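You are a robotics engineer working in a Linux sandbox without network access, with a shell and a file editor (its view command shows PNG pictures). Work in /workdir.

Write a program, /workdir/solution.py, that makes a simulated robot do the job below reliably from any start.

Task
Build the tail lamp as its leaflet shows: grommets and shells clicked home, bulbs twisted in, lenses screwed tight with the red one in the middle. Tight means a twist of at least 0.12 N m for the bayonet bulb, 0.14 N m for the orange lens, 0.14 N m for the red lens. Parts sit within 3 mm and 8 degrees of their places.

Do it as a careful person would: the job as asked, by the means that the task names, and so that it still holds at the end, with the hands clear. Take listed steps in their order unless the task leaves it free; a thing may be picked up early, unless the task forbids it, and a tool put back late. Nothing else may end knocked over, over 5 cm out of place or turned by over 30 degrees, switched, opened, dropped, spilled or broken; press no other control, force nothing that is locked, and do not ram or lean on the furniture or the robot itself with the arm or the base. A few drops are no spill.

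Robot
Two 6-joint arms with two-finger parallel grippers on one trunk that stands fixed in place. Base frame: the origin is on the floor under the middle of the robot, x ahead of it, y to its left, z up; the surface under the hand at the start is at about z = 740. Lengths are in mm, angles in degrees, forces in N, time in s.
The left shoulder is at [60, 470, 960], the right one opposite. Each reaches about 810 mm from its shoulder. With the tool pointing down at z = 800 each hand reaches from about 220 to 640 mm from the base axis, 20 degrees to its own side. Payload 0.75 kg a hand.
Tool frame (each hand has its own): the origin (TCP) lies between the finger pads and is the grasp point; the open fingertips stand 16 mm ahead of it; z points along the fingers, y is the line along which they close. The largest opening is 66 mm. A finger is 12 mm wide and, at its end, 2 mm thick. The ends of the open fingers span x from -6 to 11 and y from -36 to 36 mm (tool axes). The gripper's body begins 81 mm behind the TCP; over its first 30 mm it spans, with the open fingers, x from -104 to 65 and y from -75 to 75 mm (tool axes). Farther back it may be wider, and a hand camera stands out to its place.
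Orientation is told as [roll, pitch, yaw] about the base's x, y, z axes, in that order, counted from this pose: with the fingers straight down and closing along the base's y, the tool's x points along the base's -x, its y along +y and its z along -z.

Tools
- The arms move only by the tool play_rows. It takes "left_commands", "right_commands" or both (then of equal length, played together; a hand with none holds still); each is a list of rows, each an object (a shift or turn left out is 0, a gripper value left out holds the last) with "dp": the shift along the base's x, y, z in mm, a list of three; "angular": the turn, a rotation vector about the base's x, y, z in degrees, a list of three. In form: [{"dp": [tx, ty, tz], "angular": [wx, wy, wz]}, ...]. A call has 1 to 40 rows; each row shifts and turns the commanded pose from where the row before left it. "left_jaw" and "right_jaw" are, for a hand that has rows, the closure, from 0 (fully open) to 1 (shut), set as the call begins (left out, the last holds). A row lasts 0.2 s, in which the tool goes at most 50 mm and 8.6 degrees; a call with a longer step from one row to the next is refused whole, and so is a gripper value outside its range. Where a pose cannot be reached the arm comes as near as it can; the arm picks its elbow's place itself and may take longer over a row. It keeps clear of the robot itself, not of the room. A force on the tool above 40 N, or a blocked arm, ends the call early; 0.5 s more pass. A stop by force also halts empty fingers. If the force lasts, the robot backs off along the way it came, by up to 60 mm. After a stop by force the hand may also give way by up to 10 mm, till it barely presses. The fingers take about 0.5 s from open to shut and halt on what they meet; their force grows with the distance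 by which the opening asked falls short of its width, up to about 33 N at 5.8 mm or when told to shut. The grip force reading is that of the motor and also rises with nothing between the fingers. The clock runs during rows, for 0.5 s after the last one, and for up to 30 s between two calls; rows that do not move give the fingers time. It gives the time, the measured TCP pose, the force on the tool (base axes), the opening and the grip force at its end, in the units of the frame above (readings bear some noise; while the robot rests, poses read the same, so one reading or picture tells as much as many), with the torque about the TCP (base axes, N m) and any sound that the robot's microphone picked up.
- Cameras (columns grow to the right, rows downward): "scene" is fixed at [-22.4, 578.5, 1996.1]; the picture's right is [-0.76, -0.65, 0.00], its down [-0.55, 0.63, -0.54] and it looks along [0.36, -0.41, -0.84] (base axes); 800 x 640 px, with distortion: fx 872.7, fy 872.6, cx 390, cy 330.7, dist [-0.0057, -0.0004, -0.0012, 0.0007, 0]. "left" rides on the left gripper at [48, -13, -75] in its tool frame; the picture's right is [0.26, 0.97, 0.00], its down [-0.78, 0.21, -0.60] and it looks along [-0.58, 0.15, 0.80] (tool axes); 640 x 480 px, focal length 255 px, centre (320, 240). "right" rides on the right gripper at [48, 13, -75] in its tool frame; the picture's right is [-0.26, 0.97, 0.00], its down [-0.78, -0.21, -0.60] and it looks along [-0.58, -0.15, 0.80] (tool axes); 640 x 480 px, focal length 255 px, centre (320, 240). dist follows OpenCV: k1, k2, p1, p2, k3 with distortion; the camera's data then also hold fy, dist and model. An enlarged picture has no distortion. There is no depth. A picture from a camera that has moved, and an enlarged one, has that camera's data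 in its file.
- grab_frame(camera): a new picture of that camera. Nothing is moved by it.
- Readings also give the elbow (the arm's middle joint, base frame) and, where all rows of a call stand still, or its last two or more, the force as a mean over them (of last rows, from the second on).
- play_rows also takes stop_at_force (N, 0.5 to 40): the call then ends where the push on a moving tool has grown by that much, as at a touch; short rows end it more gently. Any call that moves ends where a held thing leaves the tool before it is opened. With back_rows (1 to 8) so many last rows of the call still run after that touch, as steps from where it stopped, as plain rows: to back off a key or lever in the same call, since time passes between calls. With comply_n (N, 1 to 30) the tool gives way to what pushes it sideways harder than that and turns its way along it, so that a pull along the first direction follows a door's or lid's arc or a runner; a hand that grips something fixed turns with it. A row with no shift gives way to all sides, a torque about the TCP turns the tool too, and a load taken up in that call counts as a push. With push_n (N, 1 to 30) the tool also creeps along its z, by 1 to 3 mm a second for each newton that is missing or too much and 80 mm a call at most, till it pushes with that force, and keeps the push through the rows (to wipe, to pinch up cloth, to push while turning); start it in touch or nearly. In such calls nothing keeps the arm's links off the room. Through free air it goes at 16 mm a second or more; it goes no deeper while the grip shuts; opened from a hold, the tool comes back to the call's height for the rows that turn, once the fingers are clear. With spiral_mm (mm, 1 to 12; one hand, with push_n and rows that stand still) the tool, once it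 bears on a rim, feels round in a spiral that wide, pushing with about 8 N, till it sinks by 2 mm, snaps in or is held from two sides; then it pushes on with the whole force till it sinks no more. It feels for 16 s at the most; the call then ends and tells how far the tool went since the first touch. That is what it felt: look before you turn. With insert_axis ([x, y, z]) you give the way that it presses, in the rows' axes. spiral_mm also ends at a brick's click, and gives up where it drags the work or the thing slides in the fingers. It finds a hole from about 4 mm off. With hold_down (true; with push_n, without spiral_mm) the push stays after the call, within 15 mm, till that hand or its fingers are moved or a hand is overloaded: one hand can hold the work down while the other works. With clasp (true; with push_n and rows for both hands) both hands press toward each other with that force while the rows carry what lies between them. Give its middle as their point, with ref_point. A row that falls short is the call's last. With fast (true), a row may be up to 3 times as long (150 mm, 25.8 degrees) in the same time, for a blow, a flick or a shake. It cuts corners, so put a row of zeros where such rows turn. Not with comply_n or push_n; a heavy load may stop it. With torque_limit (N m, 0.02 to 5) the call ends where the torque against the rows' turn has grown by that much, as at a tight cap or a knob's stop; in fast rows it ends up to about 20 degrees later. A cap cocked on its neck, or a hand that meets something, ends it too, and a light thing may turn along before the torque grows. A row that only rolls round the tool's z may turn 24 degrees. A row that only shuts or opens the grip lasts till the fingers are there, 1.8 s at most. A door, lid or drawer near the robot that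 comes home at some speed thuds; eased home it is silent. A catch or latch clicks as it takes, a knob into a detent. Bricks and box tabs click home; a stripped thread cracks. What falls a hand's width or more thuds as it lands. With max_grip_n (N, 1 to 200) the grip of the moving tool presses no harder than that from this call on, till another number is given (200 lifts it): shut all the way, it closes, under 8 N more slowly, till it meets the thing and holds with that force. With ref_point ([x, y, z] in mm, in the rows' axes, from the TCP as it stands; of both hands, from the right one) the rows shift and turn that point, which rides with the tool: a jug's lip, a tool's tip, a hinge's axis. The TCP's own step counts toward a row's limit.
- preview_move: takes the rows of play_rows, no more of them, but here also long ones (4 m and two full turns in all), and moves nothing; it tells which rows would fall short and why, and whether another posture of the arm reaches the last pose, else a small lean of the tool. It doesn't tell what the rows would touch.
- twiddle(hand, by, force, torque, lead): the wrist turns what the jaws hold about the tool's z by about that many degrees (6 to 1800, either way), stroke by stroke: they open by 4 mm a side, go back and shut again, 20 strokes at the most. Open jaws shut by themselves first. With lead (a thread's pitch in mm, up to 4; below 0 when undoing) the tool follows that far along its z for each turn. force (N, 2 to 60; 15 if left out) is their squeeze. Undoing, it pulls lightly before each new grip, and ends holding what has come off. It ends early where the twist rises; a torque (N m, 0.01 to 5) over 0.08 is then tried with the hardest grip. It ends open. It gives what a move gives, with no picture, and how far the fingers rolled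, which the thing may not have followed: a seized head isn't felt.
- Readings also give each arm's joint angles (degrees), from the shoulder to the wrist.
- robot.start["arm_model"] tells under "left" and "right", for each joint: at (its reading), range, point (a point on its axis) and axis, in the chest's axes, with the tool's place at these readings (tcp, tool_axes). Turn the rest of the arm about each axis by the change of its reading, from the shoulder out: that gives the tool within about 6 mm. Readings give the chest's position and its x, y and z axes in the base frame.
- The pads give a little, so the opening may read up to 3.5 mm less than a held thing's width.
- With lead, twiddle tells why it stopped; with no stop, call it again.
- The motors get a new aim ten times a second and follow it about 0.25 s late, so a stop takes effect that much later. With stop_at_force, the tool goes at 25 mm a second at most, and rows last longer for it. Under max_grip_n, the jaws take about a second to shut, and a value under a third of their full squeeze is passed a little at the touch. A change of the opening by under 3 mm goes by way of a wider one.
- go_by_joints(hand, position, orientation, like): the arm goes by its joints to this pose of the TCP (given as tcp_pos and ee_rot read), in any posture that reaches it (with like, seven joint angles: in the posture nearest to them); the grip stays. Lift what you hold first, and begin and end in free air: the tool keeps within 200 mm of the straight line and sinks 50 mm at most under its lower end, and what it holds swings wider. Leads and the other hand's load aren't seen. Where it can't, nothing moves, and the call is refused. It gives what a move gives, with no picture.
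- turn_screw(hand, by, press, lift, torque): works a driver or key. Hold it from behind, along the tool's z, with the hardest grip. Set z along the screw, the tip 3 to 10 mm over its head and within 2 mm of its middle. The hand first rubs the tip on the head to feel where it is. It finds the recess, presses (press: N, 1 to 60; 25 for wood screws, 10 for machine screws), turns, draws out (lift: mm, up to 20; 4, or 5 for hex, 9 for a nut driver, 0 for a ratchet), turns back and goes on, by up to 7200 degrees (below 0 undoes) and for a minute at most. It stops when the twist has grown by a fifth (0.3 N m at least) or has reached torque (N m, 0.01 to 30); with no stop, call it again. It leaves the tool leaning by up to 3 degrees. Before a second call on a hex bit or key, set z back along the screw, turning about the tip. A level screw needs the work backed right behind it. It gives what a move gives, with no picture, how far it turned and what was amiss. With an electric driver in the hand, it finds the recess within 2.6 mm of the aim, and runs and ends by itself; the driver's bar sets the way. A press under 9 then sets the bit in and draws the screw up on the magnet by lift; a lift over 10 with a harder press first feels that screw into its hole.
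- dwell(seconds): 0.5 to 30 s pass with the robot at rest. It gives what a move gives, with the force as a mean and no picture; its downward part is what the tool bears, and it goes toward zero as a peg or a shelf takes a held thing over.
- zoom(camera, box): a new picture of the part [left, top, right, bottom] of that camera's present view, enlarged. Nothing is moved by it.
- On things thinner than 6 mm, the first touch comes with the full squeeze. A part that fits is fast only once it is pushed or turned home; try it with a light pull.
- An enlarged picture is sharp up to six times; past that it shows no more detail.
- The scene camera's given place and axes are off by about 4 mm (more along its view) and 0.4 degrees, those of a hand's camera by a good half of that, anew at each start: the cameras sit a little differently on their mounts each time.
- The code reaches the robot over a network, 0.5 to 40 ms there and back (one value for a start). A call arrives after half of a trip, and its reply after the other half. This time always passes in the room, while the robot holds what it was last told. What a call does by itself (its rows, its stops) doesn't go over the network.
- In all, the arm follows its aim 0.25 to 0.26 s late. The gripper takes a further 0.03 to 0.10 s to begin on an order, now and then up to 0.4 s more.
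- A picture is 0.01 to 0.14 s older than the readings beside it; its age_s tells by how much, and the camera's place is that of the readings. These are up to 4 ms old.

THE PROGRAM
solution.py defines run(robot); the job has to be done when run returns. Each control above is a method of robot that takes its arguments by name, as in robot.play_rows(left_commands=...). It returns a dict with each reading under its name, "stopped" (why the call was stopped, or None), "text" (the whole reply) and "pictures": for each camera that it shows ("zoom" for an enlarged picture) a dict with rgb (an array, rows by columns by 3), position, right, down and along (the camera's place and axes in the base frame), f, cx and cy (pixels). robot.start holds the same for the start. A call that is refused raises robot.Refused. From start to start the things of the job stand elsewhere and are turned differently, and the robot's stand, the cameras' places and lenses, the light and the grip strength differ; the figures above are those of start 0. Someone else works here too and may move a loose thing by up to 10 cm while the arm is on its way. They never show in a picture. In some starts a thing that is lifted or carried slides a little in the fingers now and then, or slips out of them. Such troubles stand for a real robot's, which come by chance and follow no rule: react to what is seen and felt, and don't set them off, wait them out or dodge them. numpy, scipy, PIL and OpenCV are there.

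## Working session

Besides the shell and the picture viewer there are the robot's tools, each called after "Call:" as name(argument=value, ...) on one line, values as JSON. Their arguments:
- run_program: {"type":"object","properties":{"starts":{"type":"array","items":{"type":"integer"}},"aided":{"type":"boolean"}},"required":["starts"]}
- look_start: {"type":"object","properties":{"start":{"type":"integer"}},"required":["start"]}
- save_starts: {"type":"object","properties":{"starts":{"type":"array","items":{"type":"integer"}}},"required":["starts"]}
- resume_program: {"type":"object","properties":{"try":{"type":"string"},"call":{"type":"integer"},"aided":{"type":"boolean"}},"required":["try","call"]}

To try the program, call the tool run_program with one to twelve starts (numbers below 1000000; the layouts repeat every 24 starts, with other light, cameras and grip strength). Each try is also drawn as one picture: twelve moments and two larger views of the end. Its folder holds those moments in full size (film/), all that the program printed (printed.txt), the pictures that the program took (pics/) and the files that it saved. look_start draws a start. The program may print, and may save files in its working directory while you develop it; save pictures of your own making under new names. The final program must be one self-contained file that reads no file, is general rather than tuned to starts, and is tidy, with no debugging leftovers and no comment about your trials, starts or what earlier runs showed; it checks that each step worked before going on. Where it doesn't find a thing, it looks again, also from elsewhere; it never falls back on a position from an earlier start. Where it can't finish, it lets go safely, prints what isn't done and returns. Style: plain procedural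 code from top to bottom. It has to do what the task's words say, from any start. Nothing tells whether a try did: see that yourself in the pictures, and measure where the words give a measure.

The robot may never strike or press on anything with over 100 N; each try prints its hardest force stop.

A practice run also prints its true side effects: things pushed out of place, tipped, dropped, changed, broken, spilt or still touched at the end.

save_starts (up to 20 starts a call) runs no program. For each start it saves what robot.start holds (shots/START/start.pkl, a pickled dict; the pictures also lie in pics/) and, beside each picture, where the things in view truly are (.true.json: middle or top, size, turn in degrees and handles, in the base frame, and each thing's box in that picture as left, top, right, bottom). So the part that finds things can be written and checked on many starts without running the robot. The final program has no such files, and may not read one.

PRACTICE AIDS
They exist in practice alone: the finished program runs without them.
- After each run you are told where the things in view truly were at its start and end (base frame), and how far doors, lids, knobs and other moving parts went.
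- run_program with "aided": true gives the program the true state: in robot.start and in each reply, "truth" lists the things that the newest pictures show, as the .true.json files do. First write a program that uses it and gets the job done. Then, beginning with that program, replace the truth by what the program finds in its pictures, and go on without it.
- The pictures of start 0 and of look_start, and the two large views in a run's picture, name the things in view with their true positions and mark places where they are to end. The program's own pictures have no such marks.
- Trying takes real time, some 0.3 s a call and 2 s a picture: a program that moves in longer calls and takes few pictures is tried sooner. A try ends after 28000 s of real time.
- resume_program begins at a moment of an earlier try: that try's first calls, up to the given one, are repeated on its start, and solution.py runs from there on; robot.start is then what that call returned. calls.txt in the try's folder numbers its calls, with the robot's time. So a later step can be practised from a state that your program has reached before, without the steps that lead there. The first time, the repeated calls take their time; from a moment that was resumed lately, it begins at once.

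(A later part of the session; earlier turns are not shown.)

Call:
run_program(starts=[56,57,58,59,60,61,62,63,64,65,66,67])

```text
start 56: the program ran to its end; ended at 1470 s after 1019 calls; force stops 0; side effects: none; picture: runs/040_start56/film.png
truly, at the start (base frame, mm): coil spring middle [337.0, 323.0, 755.0], turned -80.0 degrees; brown rivet disc middle [394.0, 333.0, 759.0], turned -80.0 degrees; chrome reflector middle [563.0, -149.0, 747.0], turned -85.0 degrees; coil spring middle [347.0, 264.0, 755.0], turned -10.0 degrees; brown rivet disc middle [405.0, 274.0, 759.0], turned -55.0 degrees; chrome reflector middle [577.0, -225.0, 747.0], turned -83.0 degrees; coil spring middle [358.0, 205.0, 755.0], turned 60.0 degrees; brown rivet disc middle [415.0, 215.0, 759.0], turned -30.0 degrees; chrome reflector middle [516.0, -389.0, 747.0], turned -86.0 degrees; holder shell middle [451.0, 343.0, 767.0], turned -80.0 degrees; bayonet bulb middle [378.0, -145.0, 762.0], turned -65.0 degrees; orange lens middle [656.0, -251.0, 774.0], turned -63.0 degrees; holder shell middle [462.0, 284.0, 767.0], turned -80.0 degrees; bayonet bulb middle [397.0, -186.0, 762.0], turned -65.0 degrees; red lens middle [645.0, -82.0, 774.0], turned -76.0 degrees; holder shell middle [472.0, 225.0, 767.0], turned -80.0 degrees
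truly, at the end (base frame, mm): chrome reflector middle [495.0, -57.0, 800.0], turned -63.0 degrees; chrome reflector middle [495.0, 24.0, 800.0], turned -70.0 degrees; chrome reflector middle [495.0, 107.0, 800.0], turned -3.0 degrees; holder shell middle [495.0, 25.0, 786.0], turned -157.0 degrees; bayonet bulb middle [495.0, 107.0, 809.0], turned -165.0 degrees; orange lens middle [495.0, 107.0, 800.0], turned -1.0 degrees; holder shell middle [495.0, 107.0, 786.0], turned -143.0 degrees; bayonet bulb middle [495.0, -57.0, 809.0], turned -148.0 degrees; red lens middle [495.0, 25.0, 800.0], turned -55.0 degrees; holder shell middle [495.0, -57.0, 786.0], turned -138.0 degrees; bayonet bulb middle [495.0, 25.0, 809.0], turned 168.0 degrees; orange lens middle [495.0, -57.0, 800.0], turned -59.0 degrees; mounting grommet middle [495.0, 161.0, 768.0], turned -15.0 degrees; mounting grommet middle [495.0, -111.0, 768.0], turned 2.0 degrees; parts board middle [407.0, 272.0, 750.0], turned -80.0 degrees; bulb rest middle [416.0, -227.0, 748.0], turned -65.0 degrees
The tail lamp is built.

start 57: the program ran to its end; ended at 1480 s after 1056 calls; force stops 0; side effects: none; picture: runs/040_start57/film.png
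truly, at the start (base frame, mm): coil spring middle [419.0, 331.0, 755.0], turned -75.0 degrees; brown rivet disc middle [475.0, 347.0, 759.0], turned -75.0 degrees; chrome reflector middle [552.0, -157.0, 747.0], turned -100.0 degrees; coil spring middle [435.0, 274.0, 755.0], turned -5.0 degrees; brown rivet disc middle [491.0, 289.0, 759.0], turned -50.0 degrees; chrome reflector middle [618.0, -274.0, 747.0], turned -93.0 degrees; coil spring middle [450.0, 216.0, 755.0], turned 65.0 degrees; brown rivet disc middle [506.0, 231.0, 759.0], turned -25.0 degrees; chrome reflector middle [534.0, -314.0, 747.0], turned -82.0 degrees; holder shell middle [531.0, 362.0, 767.0], turned -75.0 degrees; bayonet bulb middle [466.0, -178.0, 762.0], turned -101.0 degrees; orange lens middle [699.0, -255.0, 774.0], turned -98.0 degrees; holder shell middle [547.0, 304.0, 767.0], turned -75.0 degrees; bayonet bulb middle [457.0, -222.0, 762.0], turned -101.0 degrees; red lens middle [619.0, -44.0, 774.0], turned -89.0 degrees; holder shell middle [562.0, 246.0, 767.0], turned -75.0 degrees
truly, at the end (base frame, mm): chrome reflector middle [495.0, -57.0, 800.0], turned -96.0 degrees; chrome reflector middle [495.0, 25.0, 800.0], turned -63.0 degrees; chrome reflector middle [495.0, 107.0, 800.0], turned -87.0 degrees; orange lens middle [495.0, 107.0, 800.0], turned -60.0 degrees; holder shell middle [495.0, 25.0, 786.0], turned -100.0 degrees; bayonet bulb middle [495.0, 25.0, 809.0], turned 166.0 degrees; red lens middle [495.0, 25.0, 800.0], turned -119.0 degrees; holder shell middle [495.0, 107.0, 786.0], turned -87.0 degrees; bayonet bulb middle [495.0, 107.0, 809.0], turned -178.0 degrees; orange lens middle [495.0, -57.0, 800.0], turned -52.0 degrees; mounting grommet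 middle [495.0, -111.0, 768.0], turned -113.0 degrees; mounting grommet middle [495.0, 161.0, 768.0], turned -50.0 degrees; bulb rest middle [451.0, -266.0, 748.0], turned -101.0 degrees; parts board middle [484.0, 289.0, 750.0], turned -74.0 degrees
The tail lamp is built.

start 58: the program ran to its end; ended at 1535 s after 1083 calls; force stops 0; side effects: none; picture: runs/040_start58/film.png
truly, at the start (base frame, mm): coil spring middle [404.0, 345.0, 755.0], turned -61.0 degrees; brown rivet disc middle [455.0, 373.0, 759.0], turned -61.0 degrees; chrome reflector middle [533.0, -167.0, 747.0], turned -89.0 degrees; coil spring middle [433.0, 292.0, 755.0], turned 9.0 degrees; brown rivet disc middle [484.0, 320.0, 759.0], turned -36.0 degrees; chrome reflector middle [532.0, -248.0, 747.0], turned -75.0 degrees; coil spring middle [462.0, 240.0, 755.0], turned 79.0 degrees; brown rivet disc middle [513.0, 268.0, 759.0], turned -11.0 degrees; chrome reflector middle [469.0, -346.0, 747.0], turned -78.0 degrees; holder shell middle [505.0, 401.0, 767.0], turned -61.0 degrees; bayonet bulb middle [350.0, -128.0, 762.0], turned -55.0 degrees; orange lens middle [654.0, -237.0, 774.0], turned -85.0 degrees; holder shell middle [534.0, 348.0, 767.0], turned -61.0 degrees; bayonet bulb middle [376.0, -165.0, 762.0], turned -55.0 degrees; red lens middle [608.0, -154.0, 774.0], turned -85.0 degrees; holder shell middle [564.0, 296.0, 767.0], turned -61.0 degrees
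truly, at the end (base frame, mm): chrome reflector middle [495.0, 25.0, 800.0], turned -103.0 degrees; chrome reflector middle [495.0, -57.0, 800.0], turned -56.0 degrees; chrome reflector middle [495.0, 107.0, 800.0], turned -60.0 degrees; holder shell middle [495.0, 25.0, 786.0], turned -97.0 degrees; bayonet bulb middle [495.0, 107.0, 809.0], turned -100.0 degrees; orange lens middle [495.0, -57.0, 800.0], turned -104.0 degrees; holder shell middle [495.0, 107.0, 786.0], turned -87.0 degrees; bayonet bulb middle [495.0, 25.0, 809.0], turned -86.0 degrees; red lens middle [495.0, 25.0, 800.0], turned -66.0 degrees; holder shell middle [495.0, -57.0, 786.0], turned -54.0 degrees; bayonet bulb middle [495.0, -57.0, 809.0], turned -139.0 degrees; orange lens middle [495.0, 107.0, 800.0], turned -88.0 degrees; mounting grommet middle [495.0, 161.0, 768.0], turned 20.0 degrees; mounting grommet middle [495.0, -111.0, 768.0], turned 9.0 degrees; parts board middle [483.0, 320.0, 750.0], turned -61.0 degrees; bulb rest middle [400.0, -200.0, 748.0], turned -55.0 degrees
The tail lamp is built.

start 59: the program ran to its end; ended at 1526 s after 1058 calls; force stops 0; side effects: none; picture: runs/040_start59/film.png
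truly, at the start (base frame, mm): coil spring middle [335.0, 382.0, 755.0], turned -69.0 degrees; brown rivet disc middle [389.0, 403.0, 759.0], turned -69.0 degrees; chrome reflector middle [497.0, -209.0, 747.0], turned -86.0 degrees; coil spring middle [357.0, 326.0, 755.0], turned 1.0 degrees; brown rivet disc middle [411.0, 347.0, 759.0], turned -44.0 degrees; chrome reflector middle [499.0, -279.0, 747.0], turned -83.0 degrees; coil spring middle [379.0, 270.0, 755.0], turned 71.0 degrees; brown rivet disc middle [433.0, 291.0, 759.0], turned -19.0 degrees; chrome reflector middle [488.0, -370.0, 747.0], turned -88.0 degrees; holder shell middle [443.0, 424.0, 767.0], turned -69.0 degrees; bayonet bulb middle [358.0, -182.0, 762.0], turned -75.0 degrees; orange lens middle [669.0, -247.0, 774.0], turned -92.0 degrees; holder shell middle [465.0, 368.0, 767.0], turned -69.0 degrees; bayonet bulb middle [370.0, -226.0, 762.0], turned -75.0 degrees; red lens middle [615.0, -134.0, 774.0], turned -82.0 degrees; holder shell middle [487.0, 312.0, 767.0], turned -69.0 degrees
truly, at the end (base frame, mm): chrome reflector middle [495.0, 25.0, 800.0], turned -110.0 degrees; chrome reflector middle [495.0, -57.0, 800.0], turned -61.0 degrees; chrome reflector middle [495.0, 106.0, 800.0], turned -11.0 degrees; holder shell middle [495.0, 107.0, 786.0], turned -102.0 degrees; bayonet bulb middle [495.0, 25.0, 809.0], turned 152.0 degrees; orange lens middle [495.0, 107.0, 800.0], turned -37.0 degrees; holder shell middle [495.0, 25.0, 786.0], turned -60.0 degrees; red lens middle [495.0, 25.0, 800.0], turned -77.0 degrees; bayonet bulb middle [495.0, 107.0, 809.0], turned -162.0 degrees; orange lens middle [495.0, -57.0, 800.0], turned -81.0 degrees; mounting grommet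 middle [495.0, 161.0, 768.0], turned -83.0 degrees; mounting grommet middle [495.0, -111.0, 768.0], turned -55.0 degrees; parts board middle [413.0, 347.0, 750.0], turned -69.0 degrees; bulb rest middle [384.0, -268.0, 748.0], turned -75.0 degrees
The tail lamp is built.

start 60: the program ran to its end; ended at 1477 s after 1016 calls; force stops 0; side effects: none; picture: runs/040_start60/film.png
truly, at the start (base frame, mm): coil spring middle [342.0, 311.0, 755.0], turned -79.0 degrees; brown rivet disc middle [399.0, 322.0, 759.0], turned -79.0 degrees; chrome reflector middle [578.0, -144.0, 747.0], turned -90.0 degrees; coil spring middle [354.0, 252.0, 755.0], turned -9.0 degrees; brown rivet disc middle [411.0, 263.0, 759.0], turned -54.0 degrees; chrome reflector middle [537.0, -286.0, 747.0], turned -96.0 degrees; coil spring middle [366.0, 193.0, 755.0], turned 61.0 degrees; brown rivet disc middle [422.0, 204.0, 759.0], turned -29.0 degrees; chrome reflector middle [477.0, -375.0, 747.0], turned -51.0 degrees; holder shell middle [456.0, 334.0, 767.0], turned -79.0 degrees; bayonet bulb middle [389.0, -91.0, 762.0], turned -63.0 degrees; orange lens middle [713.0, -211.0, 774.0], turned -103.0 degrees; holder shell middle [467.0, 275.0, 767.0], turned -79.0 degrees; bayonet bulb middle [409.0, -131.0, 762.0], turned -63.0 degrees; red lens middle [610.0, -219.0, 774.0], turned -85.0 degrees; holder shell middle [479.0, 216.0, 767.0], turned -79.0 degrees
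truly, at the end (base frame, mm): chrome reflector middle [495.0, -57.0, 800.0], turned -31.0 degrees; chrome reflector middle [494.0, 25.0, 800.0], turned -36.0 degrees; chrome reflector middle [495.0, 107.0, 800.0], turned -29.0 degrees; holder shell middle [495.0, 107.0, 786.0], turned -100.0 degrees; bayonet bulb middle [495.0, 107.0, 809.0], turned -116.0 degrees; orange lens middle [495.0, -57.0, 800.0], turned -67.0 degrees; holder shell middle [495.0, 25.0, 786.0], turned -71.0 degrees; bayonet bulb middle [495.0, 25.0, 809.0], turned -112.0 degrees; red lens middle [495.0, 25.0, 800.0], turned -57.0 degrees; holder shell middle [495.0, -57.0, 786.0], turned -47.0 degrees; bayonet bulb middle [495.0, -57.0, 809.0], turned -145.0 degrees; orange lens middle [495.0, 107.0, 800.0], turned 23.0 degrees; mounting grommet middle [495.0, 161.0, 768.0], turned -95.0 degrees; mounting grommet middle [495.0, -111.0, 768.0], turned -54.0 degrees; parts board middle [411.0, 267.0, 750.0], turned -79.0 degrees; bulb rest middle [429.0, -168.0, 748.0], turned -63.0 degrees
The tail lamp is built.

start 61: the program ran to its end; ended at 1547 s after 1038 calls; force stops 0; side effects: none; picture: runs/040_start61/film.png
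truly, at the start (base frame, mm): coil spring middle [373.0, 340.0, 755.0], turned -56.0 degrees; brown rivet disc middle [421.0, 372.0, 759.0], turned -56.0 degrees; chrome reflector middle [468.0, -215.0, 747.0], turned -98.0 degrees; coil spring middle [406.0, 290.0, 755.0], turned 14.0 degrees; brown rivet disc middle [454.0, 323.0, 759.0], turned -31.0 degrees; chrome reflector middle [460.0, -284.0, 747.0], turned -92.0 degrees; coil spring middle [440.0, 241.0, 755.0], turned 84.0 degrees; brown rivet disc middle [488.0, 273.0, 759.0], turned -6.0 degrees; chrome reflector middle [536.0, -347.0, 747.0], turned -51.0 degrees; holder shell middle [469.0, 405.0, 767.0], turned -56.0 degrees; bayonet bulb middle [379.0, -84.0, 762.0], turned -127.0 degrees; orange lens middle [614.0, -250.0, 774.0], turned -111.0 degrees; holder shell middle [502.0, 355.0, 767.0], turned -56.0 degrees; bayonet bulb middle [352.0, -120.0, 762.0], turned -127.0 degrees; red lens middle [625.0, -110.0, 774.0], turned -89.0 degrees; holder shell middle [536.0, 306.0, 767.0], turned -56.0 degrees
truly, at the end (base frame, mm): chrome reflector middle [495.0, -57.0, 800.0], turned -87.0 degrees; chrome reflector middle [495.0, 107.0, 800.0], turned -82.0 degrees; chrome reflector middle [495.0, 25.0, 800.0], turned 23.0 degrees; holder shell middle [495.0, 107.0, 786.0], turned -86.0 degrees; bayonet bulb middle [495.0, 107.0, 809.0], turned 178.0 degrees; orange lens middle [495.0, -57.0, 800.0], turned -98.0 degrees; holder shell middle [495.0, 25.0, 786.0], turned -78.0 degrees; bayonet bulb middle [495.0, 25.0, 809.0], turned -171.0 degrees; red lens middle [495.0, 25.0, 800.0], turned -85.0 degrees; holder shell middle [495.0, -57.0, 786.0], turned -38.0 degrees; bayonet bulb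 middle [495.0, -57.0, 809.0], turned 140.0 degrees; orange lens middle [495.0, 107.0, 800.0], turned -74.0 degrees; mounting grommet middle [495.0, -111.0, 768.0], turned -137.0 degrees; mounting grommet middle [495.0, 161.0, 768.0], turned -95.0 degrees; parts board middle [455.0, 323.0, 750.0], turned -56.0 degrees; bulb rest middle [326.0, -149.0, 748.0], turned -127.0 degrees
The tail lamp is built.

start 62: the program ran to its end; ended at 356 s after 233 calls; force stops 0; side effects: none; picture: runs/040_start62/film.png
truly, at the start (base frame, mm): coil spring middle [516.0, 344.0, 755.0], turned -75.0 degrees; brown rivet disc middle [572.0, 360.0, 759.0], turned -75.0 degrees; chrome reflector middle [533.0, -193.0, 747.0], turned -71.0 degrees; coil spring middle [532.0, 286.0, 755.0], turned -5.0 degrees; brown rivet disc middle [588.0, 302.0, 759.0], turned -50.0 degrees; chrome reflector middle [525.0, -277.0, 747.0], turned -118.0 degrees; coil spring middle [548.0, 229.0, 755.0], turned 65.0 degrees; brown rivet disc middle [604.0, 244.0, 759.0], turned -25.0 degrees; chrome reflector middle [626.0, -254.0, 747.0], turned -90.0 degrees; holder shell middle [628.0, 375.0, 767.0], turned -75.0 degrees; bayonet bulb middle [445.0, -169.0, 762.0], turned -111.0 degrees; orange lens middle [698.0, -246.0, 774.0], turned -106.0 degrees; holder shell middle [644.0, 317.0, 767.0], turned -75.0 degrees; bayonet bulb middle [429.0, -211.0, 762.0], turned -111.0 degrees; red lens middle [645.0, -94.0, 774.0], turned -120.0 degrees; holder shell middle [660.0, 259.0, 767.0], turned -75.0 degrees
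truly, at the end (base frame, mm): coil spring middle [519.0, 331.0, 755.0], turned -83.0 degrees; brown rivet disc middle [572.0, 360.0, 759.0], turned -75.0 degrees; chrome reflector middle [533.0, -193.0, 747.0], turned -71.0 degrees; coil spring middle [495.0, 25.0, 777.0], turned -28.0 degrees; brown rivet disc middle [588.0, 302.0, 759.0], turned -50.0 degrees; chrome reflector middle [525.0, -277.0, 747.0], turned -118.0 degrees; coil spring middle [495.0, -57.0, 777.0], turned 80.0 degrees; brown rivet disc middle [604.0, 244.0, 759.0], turned -25.0 degrees; chrome reflector middle [626.0, -254.0, 747.0], turned -90.0 degrees; holder shell middle [628.0, 375.0, 767.0], turned -75.0 degrees; bayonet bulb middle [445.0, -168.0, 762.0], turned -111.0 degrees; orange lens middle [698.0, -246.0, 774.0], turned -106.0 degrees; holder shell middle [644.0, 317.0, 767.0], turned -75.0 degrees; bayonet bulb middle [429.0, -210.0, 762.0], turned -111.0 degrees; red lens middle [645.0, -94.0, 774.0], turned -120.0 degrees; holder shell middle [660.0, 259.0, 767.0], turned -75.0 degrees
Stopped: no spring can be reached
Not done: put in the left spring
Not done: put in the right rivet disc
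Not done: put in the middle rivet disc
Not done: put in the left rivet disc
Not done: put in the right shell
Not done: click home the right shell
Not done: put in the middle shell
Not done: click home the middle shell
Not done: put in the left shell
Not done: click home the left shell
Not done: put in the left reflector
Not done: put in the middle reflector
Not done: put in the right reflector
Not done: put in the left bulb
Not done: put in the middle bulb
Not done: put in the right bulb
Not done: tighten the left bulb
Not done: tighten the middle bulb
Not done: tighten the right bulb
Not done: put in the left orange lens
Not done: put in the middle red lens
Not done: put in the right orange lens
Not done: tighten the right orange lens
Not done: tighten the middle red lens
Not done: tighten the left orange lens

start 63: the program ran to its end; ended at 1511 s after 1046 calls; force stops 0; side effects: none; picture: runs/040_start63/film.png
truly, at the start (base frame, mm): coil spring middle [336.0, 317.0, 755.0], turned -62.0 degrees; brown rivet disc middle [388.0, 344.0, 759.0], turned -62.0 degrees; chrome reflector middle [618.0, -121.0, 747.0], turned -115.0 degrees; coil spring middle [365.0, 264.0, 755.0], turned 8.0 degrees; brown rivet disc middle [416.0, 291.0, 759.0], turned -37.0 degrees; chrome reflector middle [527.0, -226.0, 747.0], turned -106.0 degrees; coil spring middle [393.0, 211.0, 755.0], turned 78.0 degrees; brown rivet disc middle [444.0, 238.0, 759.0], turned -12.0 degrees; chrome reflector middle [493.0, -310.0, 747.0], turned -63.0 degrees; holder shell middle [439.0, 371.0, 767.0], turned -62.0 degrees; bayonet bulb middle [287.0, -152.0, 762.0], turned -56.0 degrees; orange lens middle [636.0, -258.0, 774.0], turned -70.0 degrees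; holder shell middle [467.0, 318.0, 767.0], turned -62.0 degrees; bayonet bulb middle [312.0, -190.0, 762.0], turned -56.0 degrees; red lens middle [715.0, -120.0, 774.0], turned -58.0 degrees; holder shell middle [495.0, 265.0, 767.0], turned -62.0 degrees
truly, at the end (base frame, mm): chrome reflector middle [495.0, 25.0, 800.0], turned -98.0 degrees; chrome reflector middle [495.0, 107.0, 800.0], turned -119.0 degrees; chrome reflector middle [494.0, -57.0, 800.0], turned -39.0 degrees; bayonet bulb middle [495.0, 107.0, 809.0], turned -94.0 degrees; orange lens middle [495.0, 107.0, 800.0], turned 12.0 degrees; holder shell middle [495.0, 107.0, 786.0], turned -83.0 degrees; bayonet bulb middle [495.0, 25.0, 809.0], turned -69.0 degrees; red lens middle [495.0, 25.0, 800.0], turned -75.0 degrees; holder shell middle [495.0, 25.0, 786.0], turned -85.0 degrees; bayonet bulb middle [495.0, -57.0, 809.0], turned -141.0 degrees; orange lens middle [495.0, -57.0, 800.0], turned -98.0 degrees; mounting grommet middle [495.0, 161.0, 768.0], turned 46.0 degrees; parts board middle [415.0, 292.0, 750.0], turned -62.0 degrees; bulb rest middle [337.0, -224.0, 748.0], turned -56.0 degrees
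The tail lamp is built.

start 64: the program ran to its end; ended at 1464 s after 1021 calls; force stops 0; side effects: none; picture: runs/040_start64/film.png
truly, at the start (base frame, mm): coil spring middle [488.0, 352.0, 755.0], turned -100.0 degrees; brown rivet disc middle [545.0, 342.0, 759.0], turned -100.0 degrees; chrome reflector middle [614.0, -66.0, 747.0], turned -112.0 degrees; coil spring middle [478.0, 293.0, 755.0], turned -30.0 degrees; brown rivet disc middle [535.0, 283.0, 759.0], turned -75.0 degrees; chrome reflector middle [513.0, -251.0, 747.0], turned -108.0 degrees; coil spring middle [467.0, 234.0, 755.0], turned 40.0 degrees; brown rivet disc middle [524.0, 224.0, 759.0], turned -50.0 degrees; chrome reflector middle [501.0, -399.0, 747.0], turned -97.0 degrees; holder shell middle [602.0, 332.0, 767.0], turned -100.0 degrees; bayonet bulb middle [411.0, -207.0, 762.0], turned -115.0 degrees; orange lens middle [629.0, -263.0, 774.0], turned -83.0 degrees; holder shell middle [592.0, 273.0, 767.0], turned -100.0 degrees; bayonet bulb middle [392.0, -247.0, 762.0], turned -115.0 degrees; red lens middle [621.0, -146.0, 774.0], turned -85.0 degrees; holder shell middle [582.0, 214.0, 767.0], turned -100.0 degrees
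truly, at the end (base frame, mm): chrome reflector middle [495.0, -57.0, 800.0], turned -150.0 degrees; chrome reflector middle [495.0, 25.0, 800.0], turned -45.0 degrees; chrome reflector middle [495.0, 106.0, 800.0], turned -90.0 degrees; holder shell middle [495.0, 25.0, 786.0], turned -131.0 degrees; bayonet bulb middle [495.0, -57.0, 809.0], turned 163.0 degrees; orange lens middle [495.0, 107.0, 800.0], turned -3.0 degrees; holder shell middle [495.0, 107.0, 786.0], turned -117.0 degrees; bayonet bulb middle [495.0, 25.0, 809.0], turned 112.0 degrees; red lens middle [495.0, 25.0, 800.0], turned -53.0 degrees; holder shell middle [495.0, -57.0, 786.0], turned -163.0 degrees; bayonet bulb middle [495.0, 107.0, 809.0], turned 164.0 degrees; orange lens middle [495.0, -57.0, 800.0], turned -53.0 degrees; mounting grommet middle [495.0, -111.0, 768.0], turned -121.0 degrees; mounting grommet middle [495.0, 161.0, 768.0], turned -68.0 degrees; bulb rest middle [376.0, -285.0, 748.0], turned -115.0 degrees; parts board middle [533.0, 281.0, 750.0], turned -100.0 degrees
The tail lamp is built.

start 65: the program ran to its end; ended at 1443 s after 1015 calls; force stops 0; side effects: none; picture: runs/040_start65/film.png
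truly, at the start (base frame, mm): coil spring middle [346.0, 361.0, 755.0], turned -58.0 degrees; brown rivet disc middle [396.0, 391.0, 759.0], turned -58.0 degrees; chrome reflector middle [517.0, -191.0, 747.0], turned -88.0 degrees; coil spring middle [378.0, 310.0, 755.0], turned 12.0 degrees; brown rivet disc middle [427.0, 341.0, 759.0], turned -33.0 degrees; chrome reflector middle [565.0, -285.0, 747.0], turned -104.0 degrees; coil spring middle [410.0, 259.0, 755.0], turned 82.0 degrees; brown rivet disc middle [459.0, 290.0, 759.0], turned -8.0 degrees; chrome reflector middle [496.0, -268.0, 747.0], turned -71.0 degrees; holder shell middle [445.0, 422.0, 767.0], turned -58.0 degrees; bayonet bulb middle [422.0, -154.0, 762.0], turned -102.0 degrees; orange lens middle [705.0, -239.0, 774.0], turned -71.0 degrees; holder shell middle [477.0, 371.0, 767.0], turned -58.0 degrees; bayonet bulb middle [412.0, -198.0, 762.0], turned -102.0 degrees; red lens middle [630.0, -132.0, 774.0], turned -57.0 degrees; holder shell middle [508.0, 321.0, 767.0], turned -58.0 degrees
truly, at the end (base frame, mm): chrome reflector middle [495.0, 107.0, 800.0], turned -114.0 degrees; chrome reflector middle [495.0, 25.0, 800.0], turned -36.0 degrees; chrome reflector middle [495.0, -57.0, 800.0], turned -51.0 degrees; bayonet bulb middle [495.0, 25.0, 809.0], turned 141.0 degrees; orange lens middle [495.0, -57.0, 800.0], turned -27.0 degrees; holder shell middle [495.0, 107.0, 786.0], turned -84.0 degrees; red lens middle [495.0, 25.0, 800.0], turned -35.0 degrees; holder shell middle [495.0, 25.0, 786.0], turned -75.0 degrees; bayonet bulb middle [495.0, 107.0, 809.0], turned 155.0 degrees; orange lens middle [495.0, 107.0, 800.0], turned -18.0 degrees; mounting grommet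 middle [495.0, 161.0, 768.0], turned -71.0 degrees; mounting grommet middle [495.0, -111.0, 768.0], turned -105.0 degrees; parts board middle [426.0, 342.0, 750.0], turned -58.0 degrees; bulb rest middle [401.0, -245.0, 748.0], turned -102.0 degrees
The tail lamp is built.

start 66: the program ran to its end; ended at 1551 s after 1082 calls; force stops 0; side effects: none; picture: runs/040_start66/film.png
truly, at the start (base frame, mm): coil spring middle [342.0, 301.0, 755.0], turned -58.0 degrees; brown rivet disc middle [391.0, 331.0, 759.0], turned -58.0 degrees; chrome reflector middle [462.0, -152.0, 747.0], turned -116.0 degrees; coil spring middle [373.0, 250.0, 755.0], turned 12.0 degrees; brown rivet disc middle [423.0, 280.0, 759.0], turned -33.0 degrees; chrome reflector middle [572.0, -179.0, 747.0], turned -122.0 degrees; coil spring middle [405.0, 199.0, 755.0], turned 82.0 degrees; brown rivet disc middle [454.0, 229.0, 759.0], turned -8.0 degrees; chrome reflector middle [650.0, -256.0, 747.0], turned -78.0 degrees; holder shell middle [441.0, 362.0, 767.0], turned -58.0 degrees; bayonet bulb middle [399.0, -222.0, 762.0], turned -72.0 degrees; orange lens middle [757.0, -206.0, 774.0], turned -77.0 degrees; holder shell middle [472.0, 311.0, 767.0], turned -58.0 degrees; bayonet bulb middle [412.0, -264.0, 762.0], turned -72.0 degrees; red lens middle [656.0, -179.0, 774.0], turned -110.0 degrees; holder shell middle [504.0, 260.0, 767.0], turned -58.0 degrees
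truly, at the end (base frame, mm): chrome reflector middle [494.0, 25.0, 800.0], turned -144.0 degrees; chrome reflector middle [495.0, 107.0, 800.0], turned -130.0 degrees; chrome reflector middle [495.0, -56.0, 800.0], turned -70.0 degrees; holder shell middle [495.0, 107.0, 786.0], turned -84.0 degrees; orange lens middle [495.0, -57.0, 800.0], turned -103.0 degrees; holder shell middle [495.0, 25.0, 786.0], turned -55.0 degrees; bayonet bulb middle [495.0, 25.0, 809.0], turned 171.0 degrees; red lens middle [495.0, 25.0, 800.0], turned -100.0 degrees; bayonet bulb middle [495.0, 107.0, 809.0], turned -144.0 degrees; orange lens middle [495.0, 107.0, 800.0], turned -3.0 degrees; mounting grommet middle [495.0, 161.0, 768.0], turned 48.0 degrees; mounting grommet middle [495.0, -111.0, 768.0], turned -43.0 degrees; parts board middle [423.0, 280.0, 750.0], turned -58.0 degrees; bulb rest middle [429.0, -307.0, 748.0], turned -72.0 degrees
The tail lamp is built.

start 67: the program ran to its end; ended at 1618 s after 1102 calls; force stops 0; side effects: none; picture: runs/040_start67/film.png
truly, at the start (base frame, mm): coil spring middle [366.0, 421.0, 755.0], turned -106.0 degrees; brown rivet disc middle [422.0, 406.0, 759.0], turned -106.0 degrees; chrome reflector middle [530.0, -173.0, 747.0], turned -95.0 degrees; coil spring middle [350.0, 364.0, 755.0], turned -36.0 degrees; brown rivet disc middle [406.0, 348.0, 759.0], turned -81.0 degrees; chrome reflector middle [468.0, -281.0, 747.0], turned -100.0 degrees; coil spring middle [334.0, 306.0, 755.0], turned 34.0 degrees; brown rivet disc middle [389.0, 290.0, 759.0], turned -56.0 degrees; chrome reflector middle [434.0, -383.0, 747.0], turned -58.0 degrees; holder shell middle [478.0, 390.0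, 767.0], turned -106.0 degrees; bayonet bulb middle [404.0, -87.0, 762.0], turned -90.0 degrees; orange lens middle [727.0, -152.0, 774.0], turned -54.0 degrees; holder shell middle [461.0, 332.0, 767.0], turned -106.0 degrees; bayonet bulb middle [404.0, -132.0, 762.0], turned -90.0 degrees; red lens middle [615.0, -215.0, 774.0], turned -109.0 degrees; holder shell middle [445.0, 274.0, 767.0], turned -106.0 degrees
truly, at the end (base frame, mm): chrome reflector middle [494.0, 25.0, 800.0], turned -98.0 degrees; chrome reflector middle [495.0, -57.0, 800.0], turned -81.0 degrees; chrome reflector middle [495.0, 107.0, 800.0], turned -37.0 degrees; holder shell middle [495.0, -57.0, 786.0], turned -96.0 degrees; bayonet bulb middle [495.0, 107.0, 809.0], turned -149.0 degrees; orange lens middle [495.0, -57.0, 800.0], turned 6.0 degrees; holder shell middle [495.0, 25.0, 786.0], turned -93.0 degrees; bayonet bulb middle [495.0, 25.0, 809.0], turned -160.0 degrees; red lens middle [495.0, 25.0, 800.0], turned -79.0 degrees; holder shell middle [495.0, 107.0, 786.0], turned -118.0 degrees; bayonet bulb middle [495.0, -57.0, 809.0], turned -172.0 degrees; orange lens middle [495.0, 107.0, 800.0], turned -101.0 degrees; mounting grommet middle [495.0, 161.0, 768.0], turned -79.0 degrees; mounting grommet middle [495.0, -111.0, 768.0], turned -101.0 degrees; parts board middle [407.0, 348.0, 750.0], turned -106.0 degrees; bulb rest middle [404.0, -170.0, 748.0], turned -90.0 degrees
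The tail lamp is built.
```

View /workdir/runs/040_start62/film.png

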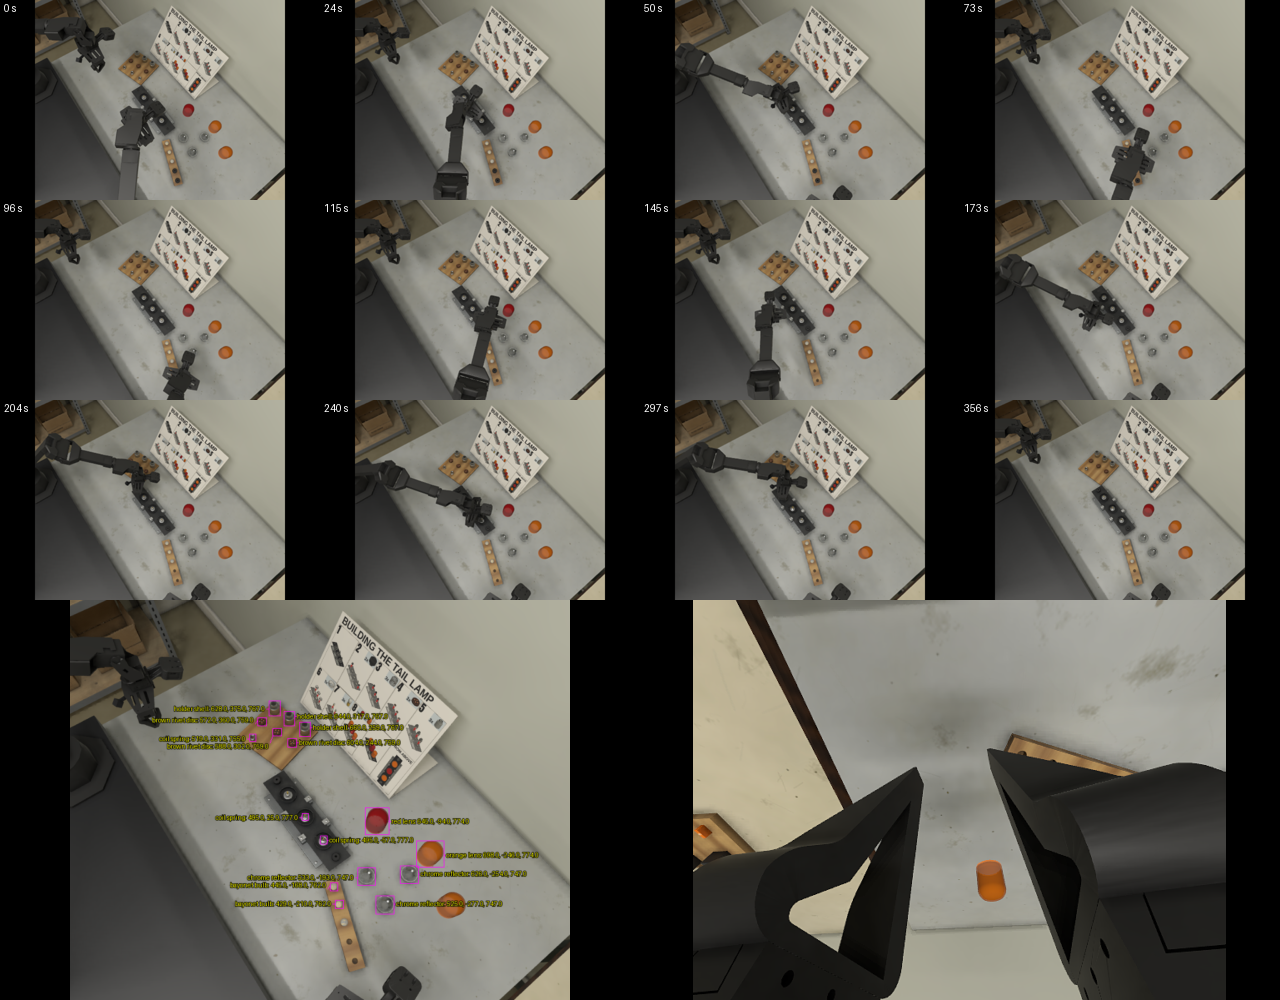

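```bash
cd /workdir && ls runs/040_start62 && ls runs/040_start62/pics | tail -30 && tail -45 runs/040_start62/calls.txt | cut -c1-220; cat src/xr.py src/dev.py build.sh
```

```text
calls.txt
film
film.png
pics
printed.txt
solution.py
175_left.json
175_left.png
184_zoom.json
184_zoom.png
185_zoom.json
185_zoom.png
209_zoom.json
209_zoom.png
211_zoom.json
211_zoom.png
212_left.json
212_left.png
222_zoom.json
222_zoom.png
223_zoom.json
223_zoom.png
237_zoom.json
237_zoom.png
239_zoom.json
239_zoom.png
240_left.json
240_left.png
255_zoom.json
255_zoom.png
256_zoom.json
256_zoom.png
258_zoom.json
258_zoom.png
259_zoom.json
259_zoom.png
189 255.1 s play_rows
190 257.2 s play_rows
191 261.2 s play_rows
192 261.2 s zoom
193 261.2 s zoom
194 263.0 s play_rows
195 263.9 s play_rows
196 264.6 s play_rows
197 265.6 s play_rows
198 266.3 s play_rows
199 267.2 s play_rows
200 267.9 s play_rows
201 268.8 s play_rows
202 269.7 s play_rows
203 270.4 s play_rows
204 271.5 s play_rows
205 273.5 s play_rows
206 273.5 s zoom
207 277.8 s play_rows
208 277.8 s zoom
209 277.9 s grab_frame
210 281.0 s play_rows
211 281.9 s play_rows
212 282.8 s play_rows
213 283.5 s play_rows
214 284.2 s play_rows
215 285.8 s play_rows
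216 287.9 s play_rows
217 290.4 s play_rows
218 291.7 s play_rows
219 293.4 s play_rows
220 294.1 s go_by_joints
221 296.7 s play_rows
222 296.7 s zoom
223 296.7 s zoom
224 299.1 s play_rows
225 299.1 s zoom
226 305.4 s zoom
227 321.3 s play_rows
228 322.8 s play_rows
229 323.5 s go_by_joints
230 337.7 s play_rows
231 339.2 s play_rows
232 340.0 s go_by_joints
233 356.3 s play_rows
RESUME=('030_start46',2); LAST=4
def patch(w):
    w.loose=[p for p in w.loose if p.kind is not GROMMET]; w.working='left'
    note(w,w.robot.start)
    for h in HANDS:
        a=w.arm[h]; axes=true_pose(w.estimate,h,a.q)[1]; a.heading=np.degrees(np.arctan2(-axes[0,1],axes[1,1])); a.tilt=np.degrees(np.arctan2(-axes[2,0],-axes[2,2]))
        take_aim(w,h)


# ---- development harness
import pickle, traceback, sys, time, os, copy
np.set_printoptions(precision=1, suppress=True, linewidth=200)
LOG, VIEWS, SNAP, TRUE = [], [], {}, {}
RESUME = globals().get('RESUME')
class Rec:
    def __init__(s, robot): s._r = robot; s.start = s.last = robot.start; s.Refused = robot.Refused; s.n = 0; s.t = 0; s.truth = robot.start.get('truth', [])
    def __getattr__(s, name):
        def call(**kw):
            r = getattr(s._r, name)(**kw); s.n += 1; s.t = r.get('time', s.t); s.truth = r.get('truth', s.truth); s.last = r if 'left_grasp_force' in r else s.last
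            LOG.append((s.n, name, {k: (len(v) if k.endswith('commands') else v) for k, v in kw.items()}, {k: v for k, v in r.items() if k not in ('pictures', 'text', 'truth')}))
            if r.get('stopped'): P('STOPPED', r['stopped'])
            if r.get('heard'): P('HEARD', r['heard'])
            return r
        return call
def P(*a):
    print('[%d %.0fs]' % (REC.n, REC.t), *a, file=OUT, flush=True)
def truth_of(kind, place):
    word = dict(grommet='mount', spring='coil', shell='holder', reflector='chrome', bulb='bayonet').get(kind.name, kind.name.replace('rivet disc', 'brown'))
    T = sorted([t for t in REC.truth if t['name'].startswith(word)], key=lambda t: apart(np.array(t['centre']), place))
    return 'TRUE %s tilt %s' % (T[0]['centre'], T[0]['tilt']) if T else ''
def snapshot(w, step, kind, y):
    index = [(a, b.name, c) for a, b, c in leaflet()].index((step, kind.name, y))
    d = copy.copy(w); d.robot = None; SNAP[index] = (REC.n, pickle.dumps(d))
    P('==== STEP', index, step.__name__, kind.name, y)
def resumed(robot, w, to_do):
    if not RESUME: return w, to_do[:globals().get('LAST')]
    n, blob = pickle.load(open('/workdir/runs/%s/log.pkl' % RESUME[0], 'rb'))[2][RESUME[1]]
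    w = pickle.loads(blob); w.robot = robot; robot.n = n; K = {k.name: k for k in ALL_KINDS}
    for p in w.loose + w.built: p.kind = K[p.kind.name]; p.toward = getattr(p, 'toward', 0.0); p.lean = getattr(p, 'lean', 0.0)
    w.holders = [thing(PEDESTAL, getattr(p, 'place', p)) for p in w.holders]
    if not hasattr(w, 'clicked'): w.clicked = {(p.kind.name, p.y): p.clicked for p in w.built}
    if 'patch' in globals(): patch(w)
    return w, to_do[RESUME[1]:globals().get('LAST')]
def study(w, kind):
    if missing(w, kind) > 0 and not holding(w, w.working):
        look(w, w.working)
        P('LOST', kind.name, tip_place(w, w.working), [(t['name'], t['centre'], t['tilt'], t['yaw']) for t in REC.truth if t['tilt'] > 3 or t['name'].split()[-1] == kind.name.split()[-1]])
_look = look
def look(w, hand, box=None):
    v = _look(w, hand, box); held = w.arm[hand].held
    VIEWS.append(dict(n=REC.n, hand=hand, gap=v.gap, f=v.f, centre=v.centre, q=v.q, box=box, estimate=w.estimate.copy(), truth=REC.truth, tag=TRUE.get('tag'),
                      held=held and (held.kind.name, held.tip.copy(), held.tilt, held.roll), built=[(p.kind.name, p.place) for p in w.built], loose=[(p.kind.name, p.place) for p in w.loose],
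                      png=cv2.imencode('.jpg', v.rgb, [1, 97, cv2.IMWRITE_JPEG_SAMPLING_FACTOR, cv2.IMWRITE_JPEG_SAMPLING_FACTOR_444])[1], mount=w.arm[hand].mount, caller=[f.name for f in traceback.extract_stack()[-5:-1]]))
    return v
_job = globals().get('job') or run
def run(robot):
    global OUT, REC
    OUT = open('notes.txt', 'w'); REC = Rec(robot)
    try:
        _job(REC)
    except Exception:
        traceback.print_exc(file=OUT); print(traceback.format_exc().splitlines()[-1])
    pickle.dump((LOG, VIEWS, SNAP), open('log.pkl', 'wb'))
if RESUME: new_world = lambda robot: None
#!/bin/bash
cd /workdir; cat src/a_base.py src/b_vision.py src/c_parts.py src/d_plan.py src/e_find.py "$@" > solution.py; python3 -c "import solution"
```

```bash
cd /workdir && python3 - <<'EOF'
from PIL import Image, ImageDraw
import glob
fs=sorted(glob.glob('runs/040_start62/pics/*.png'))[-8:]
W=Image.new('RGB',(4*480,2*360))
for i,f in enumerate(fs):
    im=Image.open(f).resize((480,360)); ImageDraw.Draw(im).text((5,5),f.split('/')[-1],fill=(255,255,0)); W.paste(im,((i%4)*480,(i//4)*360))
W.save('tmp/m62.png')
EOF
cat runs/040_start62/printed.txt | head -5
```

```text
Stopped: no spring can be reached
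Not done: put in the left spring
Not done: put in the right rivet disc
Not done: put in the middle rivet disc
Not done: put in the left rivet disc
```

View /workdir/tmp/m62.png

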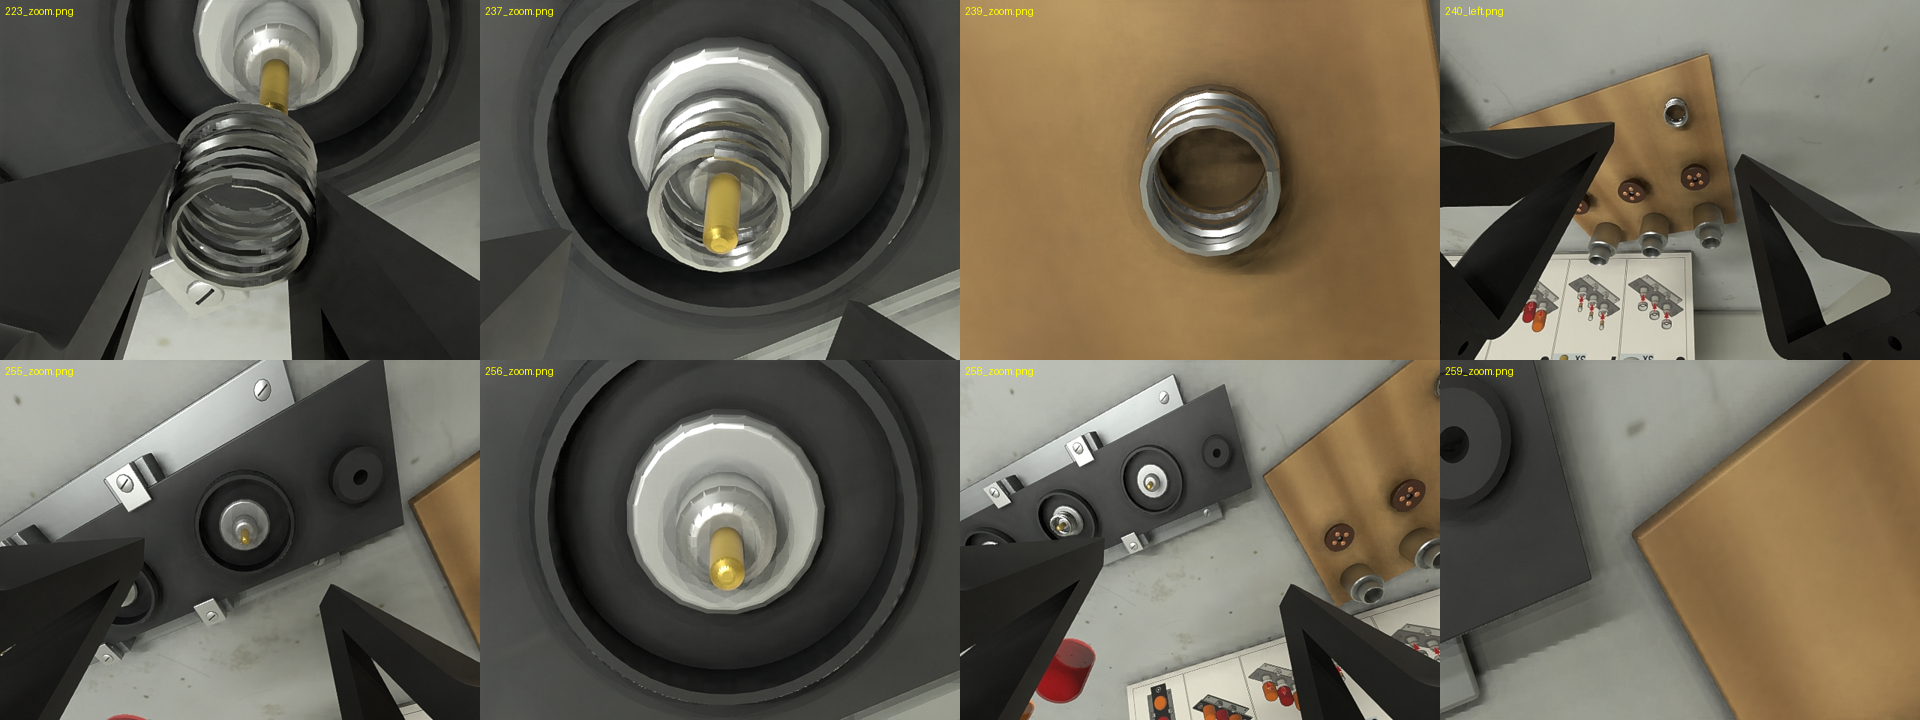

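```bash
cd /workdir && cp solution.py tmp/final_040.py && rm -rf src_040 && cp -r src src_040 && echo "LAST=7" > src/xl.py && ./build.sh src/f_job.py src/xl.py src/dev.py && grep -n "P(" src/e_find.py | cut -c1-220
```

```text
113:            P('stray?', kind.name, middle_of(part), '%.0f %.0f score %.2f merit %.2f' % (part.toward, part.lean, _, part.merit))
267:    P('held', kind.name, 'near', x[:5], '%.3f %.2f' % (x[5], merit), 'far', far[:5], '%.3f %.2f' % (far[5], far_merit))
```

Call:
run_program(starts=[62], aided=true)

```text
start 62: the program ran to its end; ended at 393 s after 312 calls; force stops 0; side effects: none; picture: runs/041_start62/film.png
truly, at the start (base frame, mm): coil spring middle [516.0, 344.0, 755.0], turned -75.0 degrees; brown rivet disc middle [572.0, 360.0, 759.0], turned -75.0 degrees; chrome reflector middle [533.0, -193.0, 747.0], turned -71.0 degrees; coil spring middle [532.0, 286.0, 755.0], turned -5.0 degrees; brown rivet disc middle [588.0, 302.0, 759.0], turned -50.0 degrees; chrome reflector middle [525.0, -277.0, 747.0], turned -118.0 degrees; coil spring middle [548.0, 229.0, 755.0], turned 65.0 degrees; brown rivet disc middle [604.0, 244.0, 759.0], turned -25.0 degrees; chrome reflector middle [626.0, -254.0, 747.0], turned -90.0 degrees; holder shell middle [628.0, 375.0, 767.0], turned -75.0 degrees; bayonet bulb middle [445.0, -169.0, 762.0], turned -111.0 degrees; orange lens middle [698.0, -246.0, 774.0], turned -106.0 degrees; holder shell middle [644.0, 317.0, 767.0], turned -75.0 degrees; bayonet bulb middle [429.0, -211.0, 762.0], turned -111.0 degrees; red lens middle [645.0, -94.0, 774.0], turned -120.0 degrees; holder shell middle [660.0, 259.0, 767.0], turned -75.0 degrees
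truly, at the end (base frame, mm): coil spring middle [495.0, 107.0, 777.0], turned -106.0 degrees; brown rivet disc middle [572.0, 360.0, 759.0], turned -75.0 degrees; chrome reflector middle [533.0, -193.0, 747.0], turned -71.0 degrees; coil spring middle [494.0, 25.0, 777.0], turned -30.0 degrees; brown rivet disc middle [588.0, 302.0, 759.0], turned -50.0 degrees; chrome reflector middle [525.0, -277.0, 747.0], turned -118.0 degrees; coil spring middle [495.0, -58.0, 777.0], turned 79.0 degrees; brown rivet disc middle [604.0, 244.0, 759.0], turned -25.0 degrees; chrome reflector middle [626.0, -254.0, 747.0], turned -90.0 degrees; holder shell middle [628.0, 375.0, 767.0], turned -75.0 degrees; bayonet bulb middle [446.0, -167.0, 762.0], turned -114.0 degrees; orange lens middle [698.0, -246.0, 774.0], turned -106.0 degrees; holder shell middle [644.0, 317.0, 767.0], turned -75.0 degrees; bayonet bulb middle [430.0, -210.0, 762.0], turned -116.0 degrees; red lens middle [645.0, -94.0, 774.0], turned -120.0 degrees; holder shell middle [660.0, 259.0, 767.0], turned -75.0 degrees
The tail lamp is built.
```

```bash
cd /workdir && grep -v carried runs/041_start62/notes.txt | tail -40 | cut -c1-260; cat runs/040_start62/pics/259_zoom.json | head -30; cat runs/040_start62/pics/258_zoom.json | head -30; sed -n 100,118p src/e_find.py
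```

```text
[251 322s] held spring near [0. 0. 0. 0. 0.] 0.028 1.23 far [-0.3 -0.   0.4  0.   0. ] 0.023 1.26
[257 328s]   sink [ 0.6 -0.3  9.2] 6.3 15.5
[258 328s]   sink [ 0.6 -0.2  9.2] 4.4 15.5
[259 329s]   sink [ 0.7 -0.3  9.2] 6.1 15.5
[260 330s]   sink [ 0.9 -0.3  9.2] 6.7 15.5
[261 331s]   sink [ 1.4 -1.   8.9] 11.8 15.5
[261 331s]   feel [2.4 0. ]
[262 332s]   sink [-0.2  0.6  8.9] 9.8 15.5
[262 332s]   feel [0.  2.4]
[263 333s]   sink [-0.3 -2.8  8.9] 8.6 15.5
[263 333s]   feel [-2.4  0. ]
[264 334s]   sink [ 1.7 -0.8  8.9] 8.8 15.5
[264 334s]   feel [ 0.  -2.4]
[265 335s]   sink [0.9 3.4 8.8] 11.6 15.5
[265 335s]   feel [4.8 0. ]
[266 336s]   sink [-1.9  2.3  8.6] 9.1 15.5
[266 336s]   feel [-4.8  0. ]
[267 337s]   sink [ 3.1 -3.2  8.8] 8.5 15.5
[268 339s] TROUBLE the spring does not go in
[272 346s] held spring near [ 0.1 -0.4  0.   0.   0. ] -0.010 1.12 far [-0.1  0.1 -0.2 -0.   0. ] -0.010 1.36
[275 350s]   sink [-0.7  1.2  7. ] 1.1 15.5
[276 351s]   sink [-0.6  1.1  7. ] 0.8 15.5
[277 351s]   sink [-0.5  1.4  5.6] 1.9 15.5
[278 352s]   sink [-0.1  0.9  4.6] 1.2 15.5
[279 353s]   sink [-0.8  1.8  0.5] 0.9 15.5
[283 359s] over left 9 plate 0.91
[284 359s] seated? spring [-0.4  0.   0.4] merit 1.75 False TRUE [494.0, 25.0, 777.0] tilt 0
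[284 359s] ==== STEP 6 put_in spring 82.0
[286 362s] locate spring left tilt 2 2 [368.   32.8 736.2] [-2.   2.8 -3.8] merit 1.38 0 0 TRUE [370.0, 31.0, 747.0] tilt 0
[292 368s] at part 740.0 [-0.1  0.4  0.3] 1.4
[293 370s] shut 15.2 [0.2 0.6 0.2] -0.2
[296 375s] plate 0.90 tilt 2.0 q [40.9 51.3 54.6 -2.9 70.7 -3.3]
[297 375s] held spring near [ 0.4  0.  -0.1 -0.   0. ] -0.012 1.16 far [ 0.5  0.1 -0.3 -0.   0. ] -0.009 1.16
[304 381s]   sink [ 0.4 -0.5  4.1] 0.6 15.2
[305 382s]   sink [ 0.3 -0.4  3.9] 0.4 15.2
[306 383s]   sink [0.3 0.  2.9] 1.6 15.2
[307 384s]   sink [ 1.1 -0.5  2.2] 2.3 15.2
[308 385s]   sink [ 0.4 -0.1 -0. ] 1.8 15.2
[311 388s] seated? spring [-0.1 -0.2  0.8] merit 1.69 False TRUE [495.0, 107.0, 777.0] tilt 0
[311 388s] ALL DONE
{"position": [465.9, 153.3, 1015.3], "right": [0.4357, 0.899, 0.0453], "down": [0.6893, -0.3656, 0.6255], "along": [0.5788, -0.2413, -0.779], "f": 1455.1, "cx": -68.6, "cy": 1005.7, "age_s": 0.026}{"position": [466.0, 153.4, 1013.0], "right": [0.4363, 0.8986, 0.0462], "down": [0.6912, -0.3676, 0.6221], "along": [0.576, -0.2395, -0.7816], "f": 370.4, "cx": 320.0, "cy": 349.1, "age_s": 0.026}    part = thing(kind, np.r_[spot[:2], TABLE])
    return [part] + (leaning(part, *kind.toppled) if kind.toppled else [])


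def seek_stray(w, view, kind):
    """Adds a part of this kind that the picture shows upright or toppled on the table, if a close look bears it out."""
    camera, tried = camera_pose(w, w.estimate, view), []
    for _, guess in candidates(view, camera, edge_field(view, 0.8 + kind.radius / 30), postures(kind, np.zeros(2))):
        ray = middle_of(guess) - camera[0]
        masked = over_plate(w, camera[0] + np.outer([1, (PLATE_TOP - camera[0][2]) / ray[2]], ray), 12).any()
        if len(tried) < 3 and not masked and plausible(w, view, camera, guess, w.loose + tried):
            tried.append(guess)
            part = locate(w, view.hand, postures(kind, middle_of(guess)))[0]
            P('stray?', kind.name, middle_of(part), '%.0f %.0f score %.2f merit %.2f' % (part.toward, part.lean, _, part.merit))
            if part.merit > 1.2:
                w.loose.append(part)
                return
```

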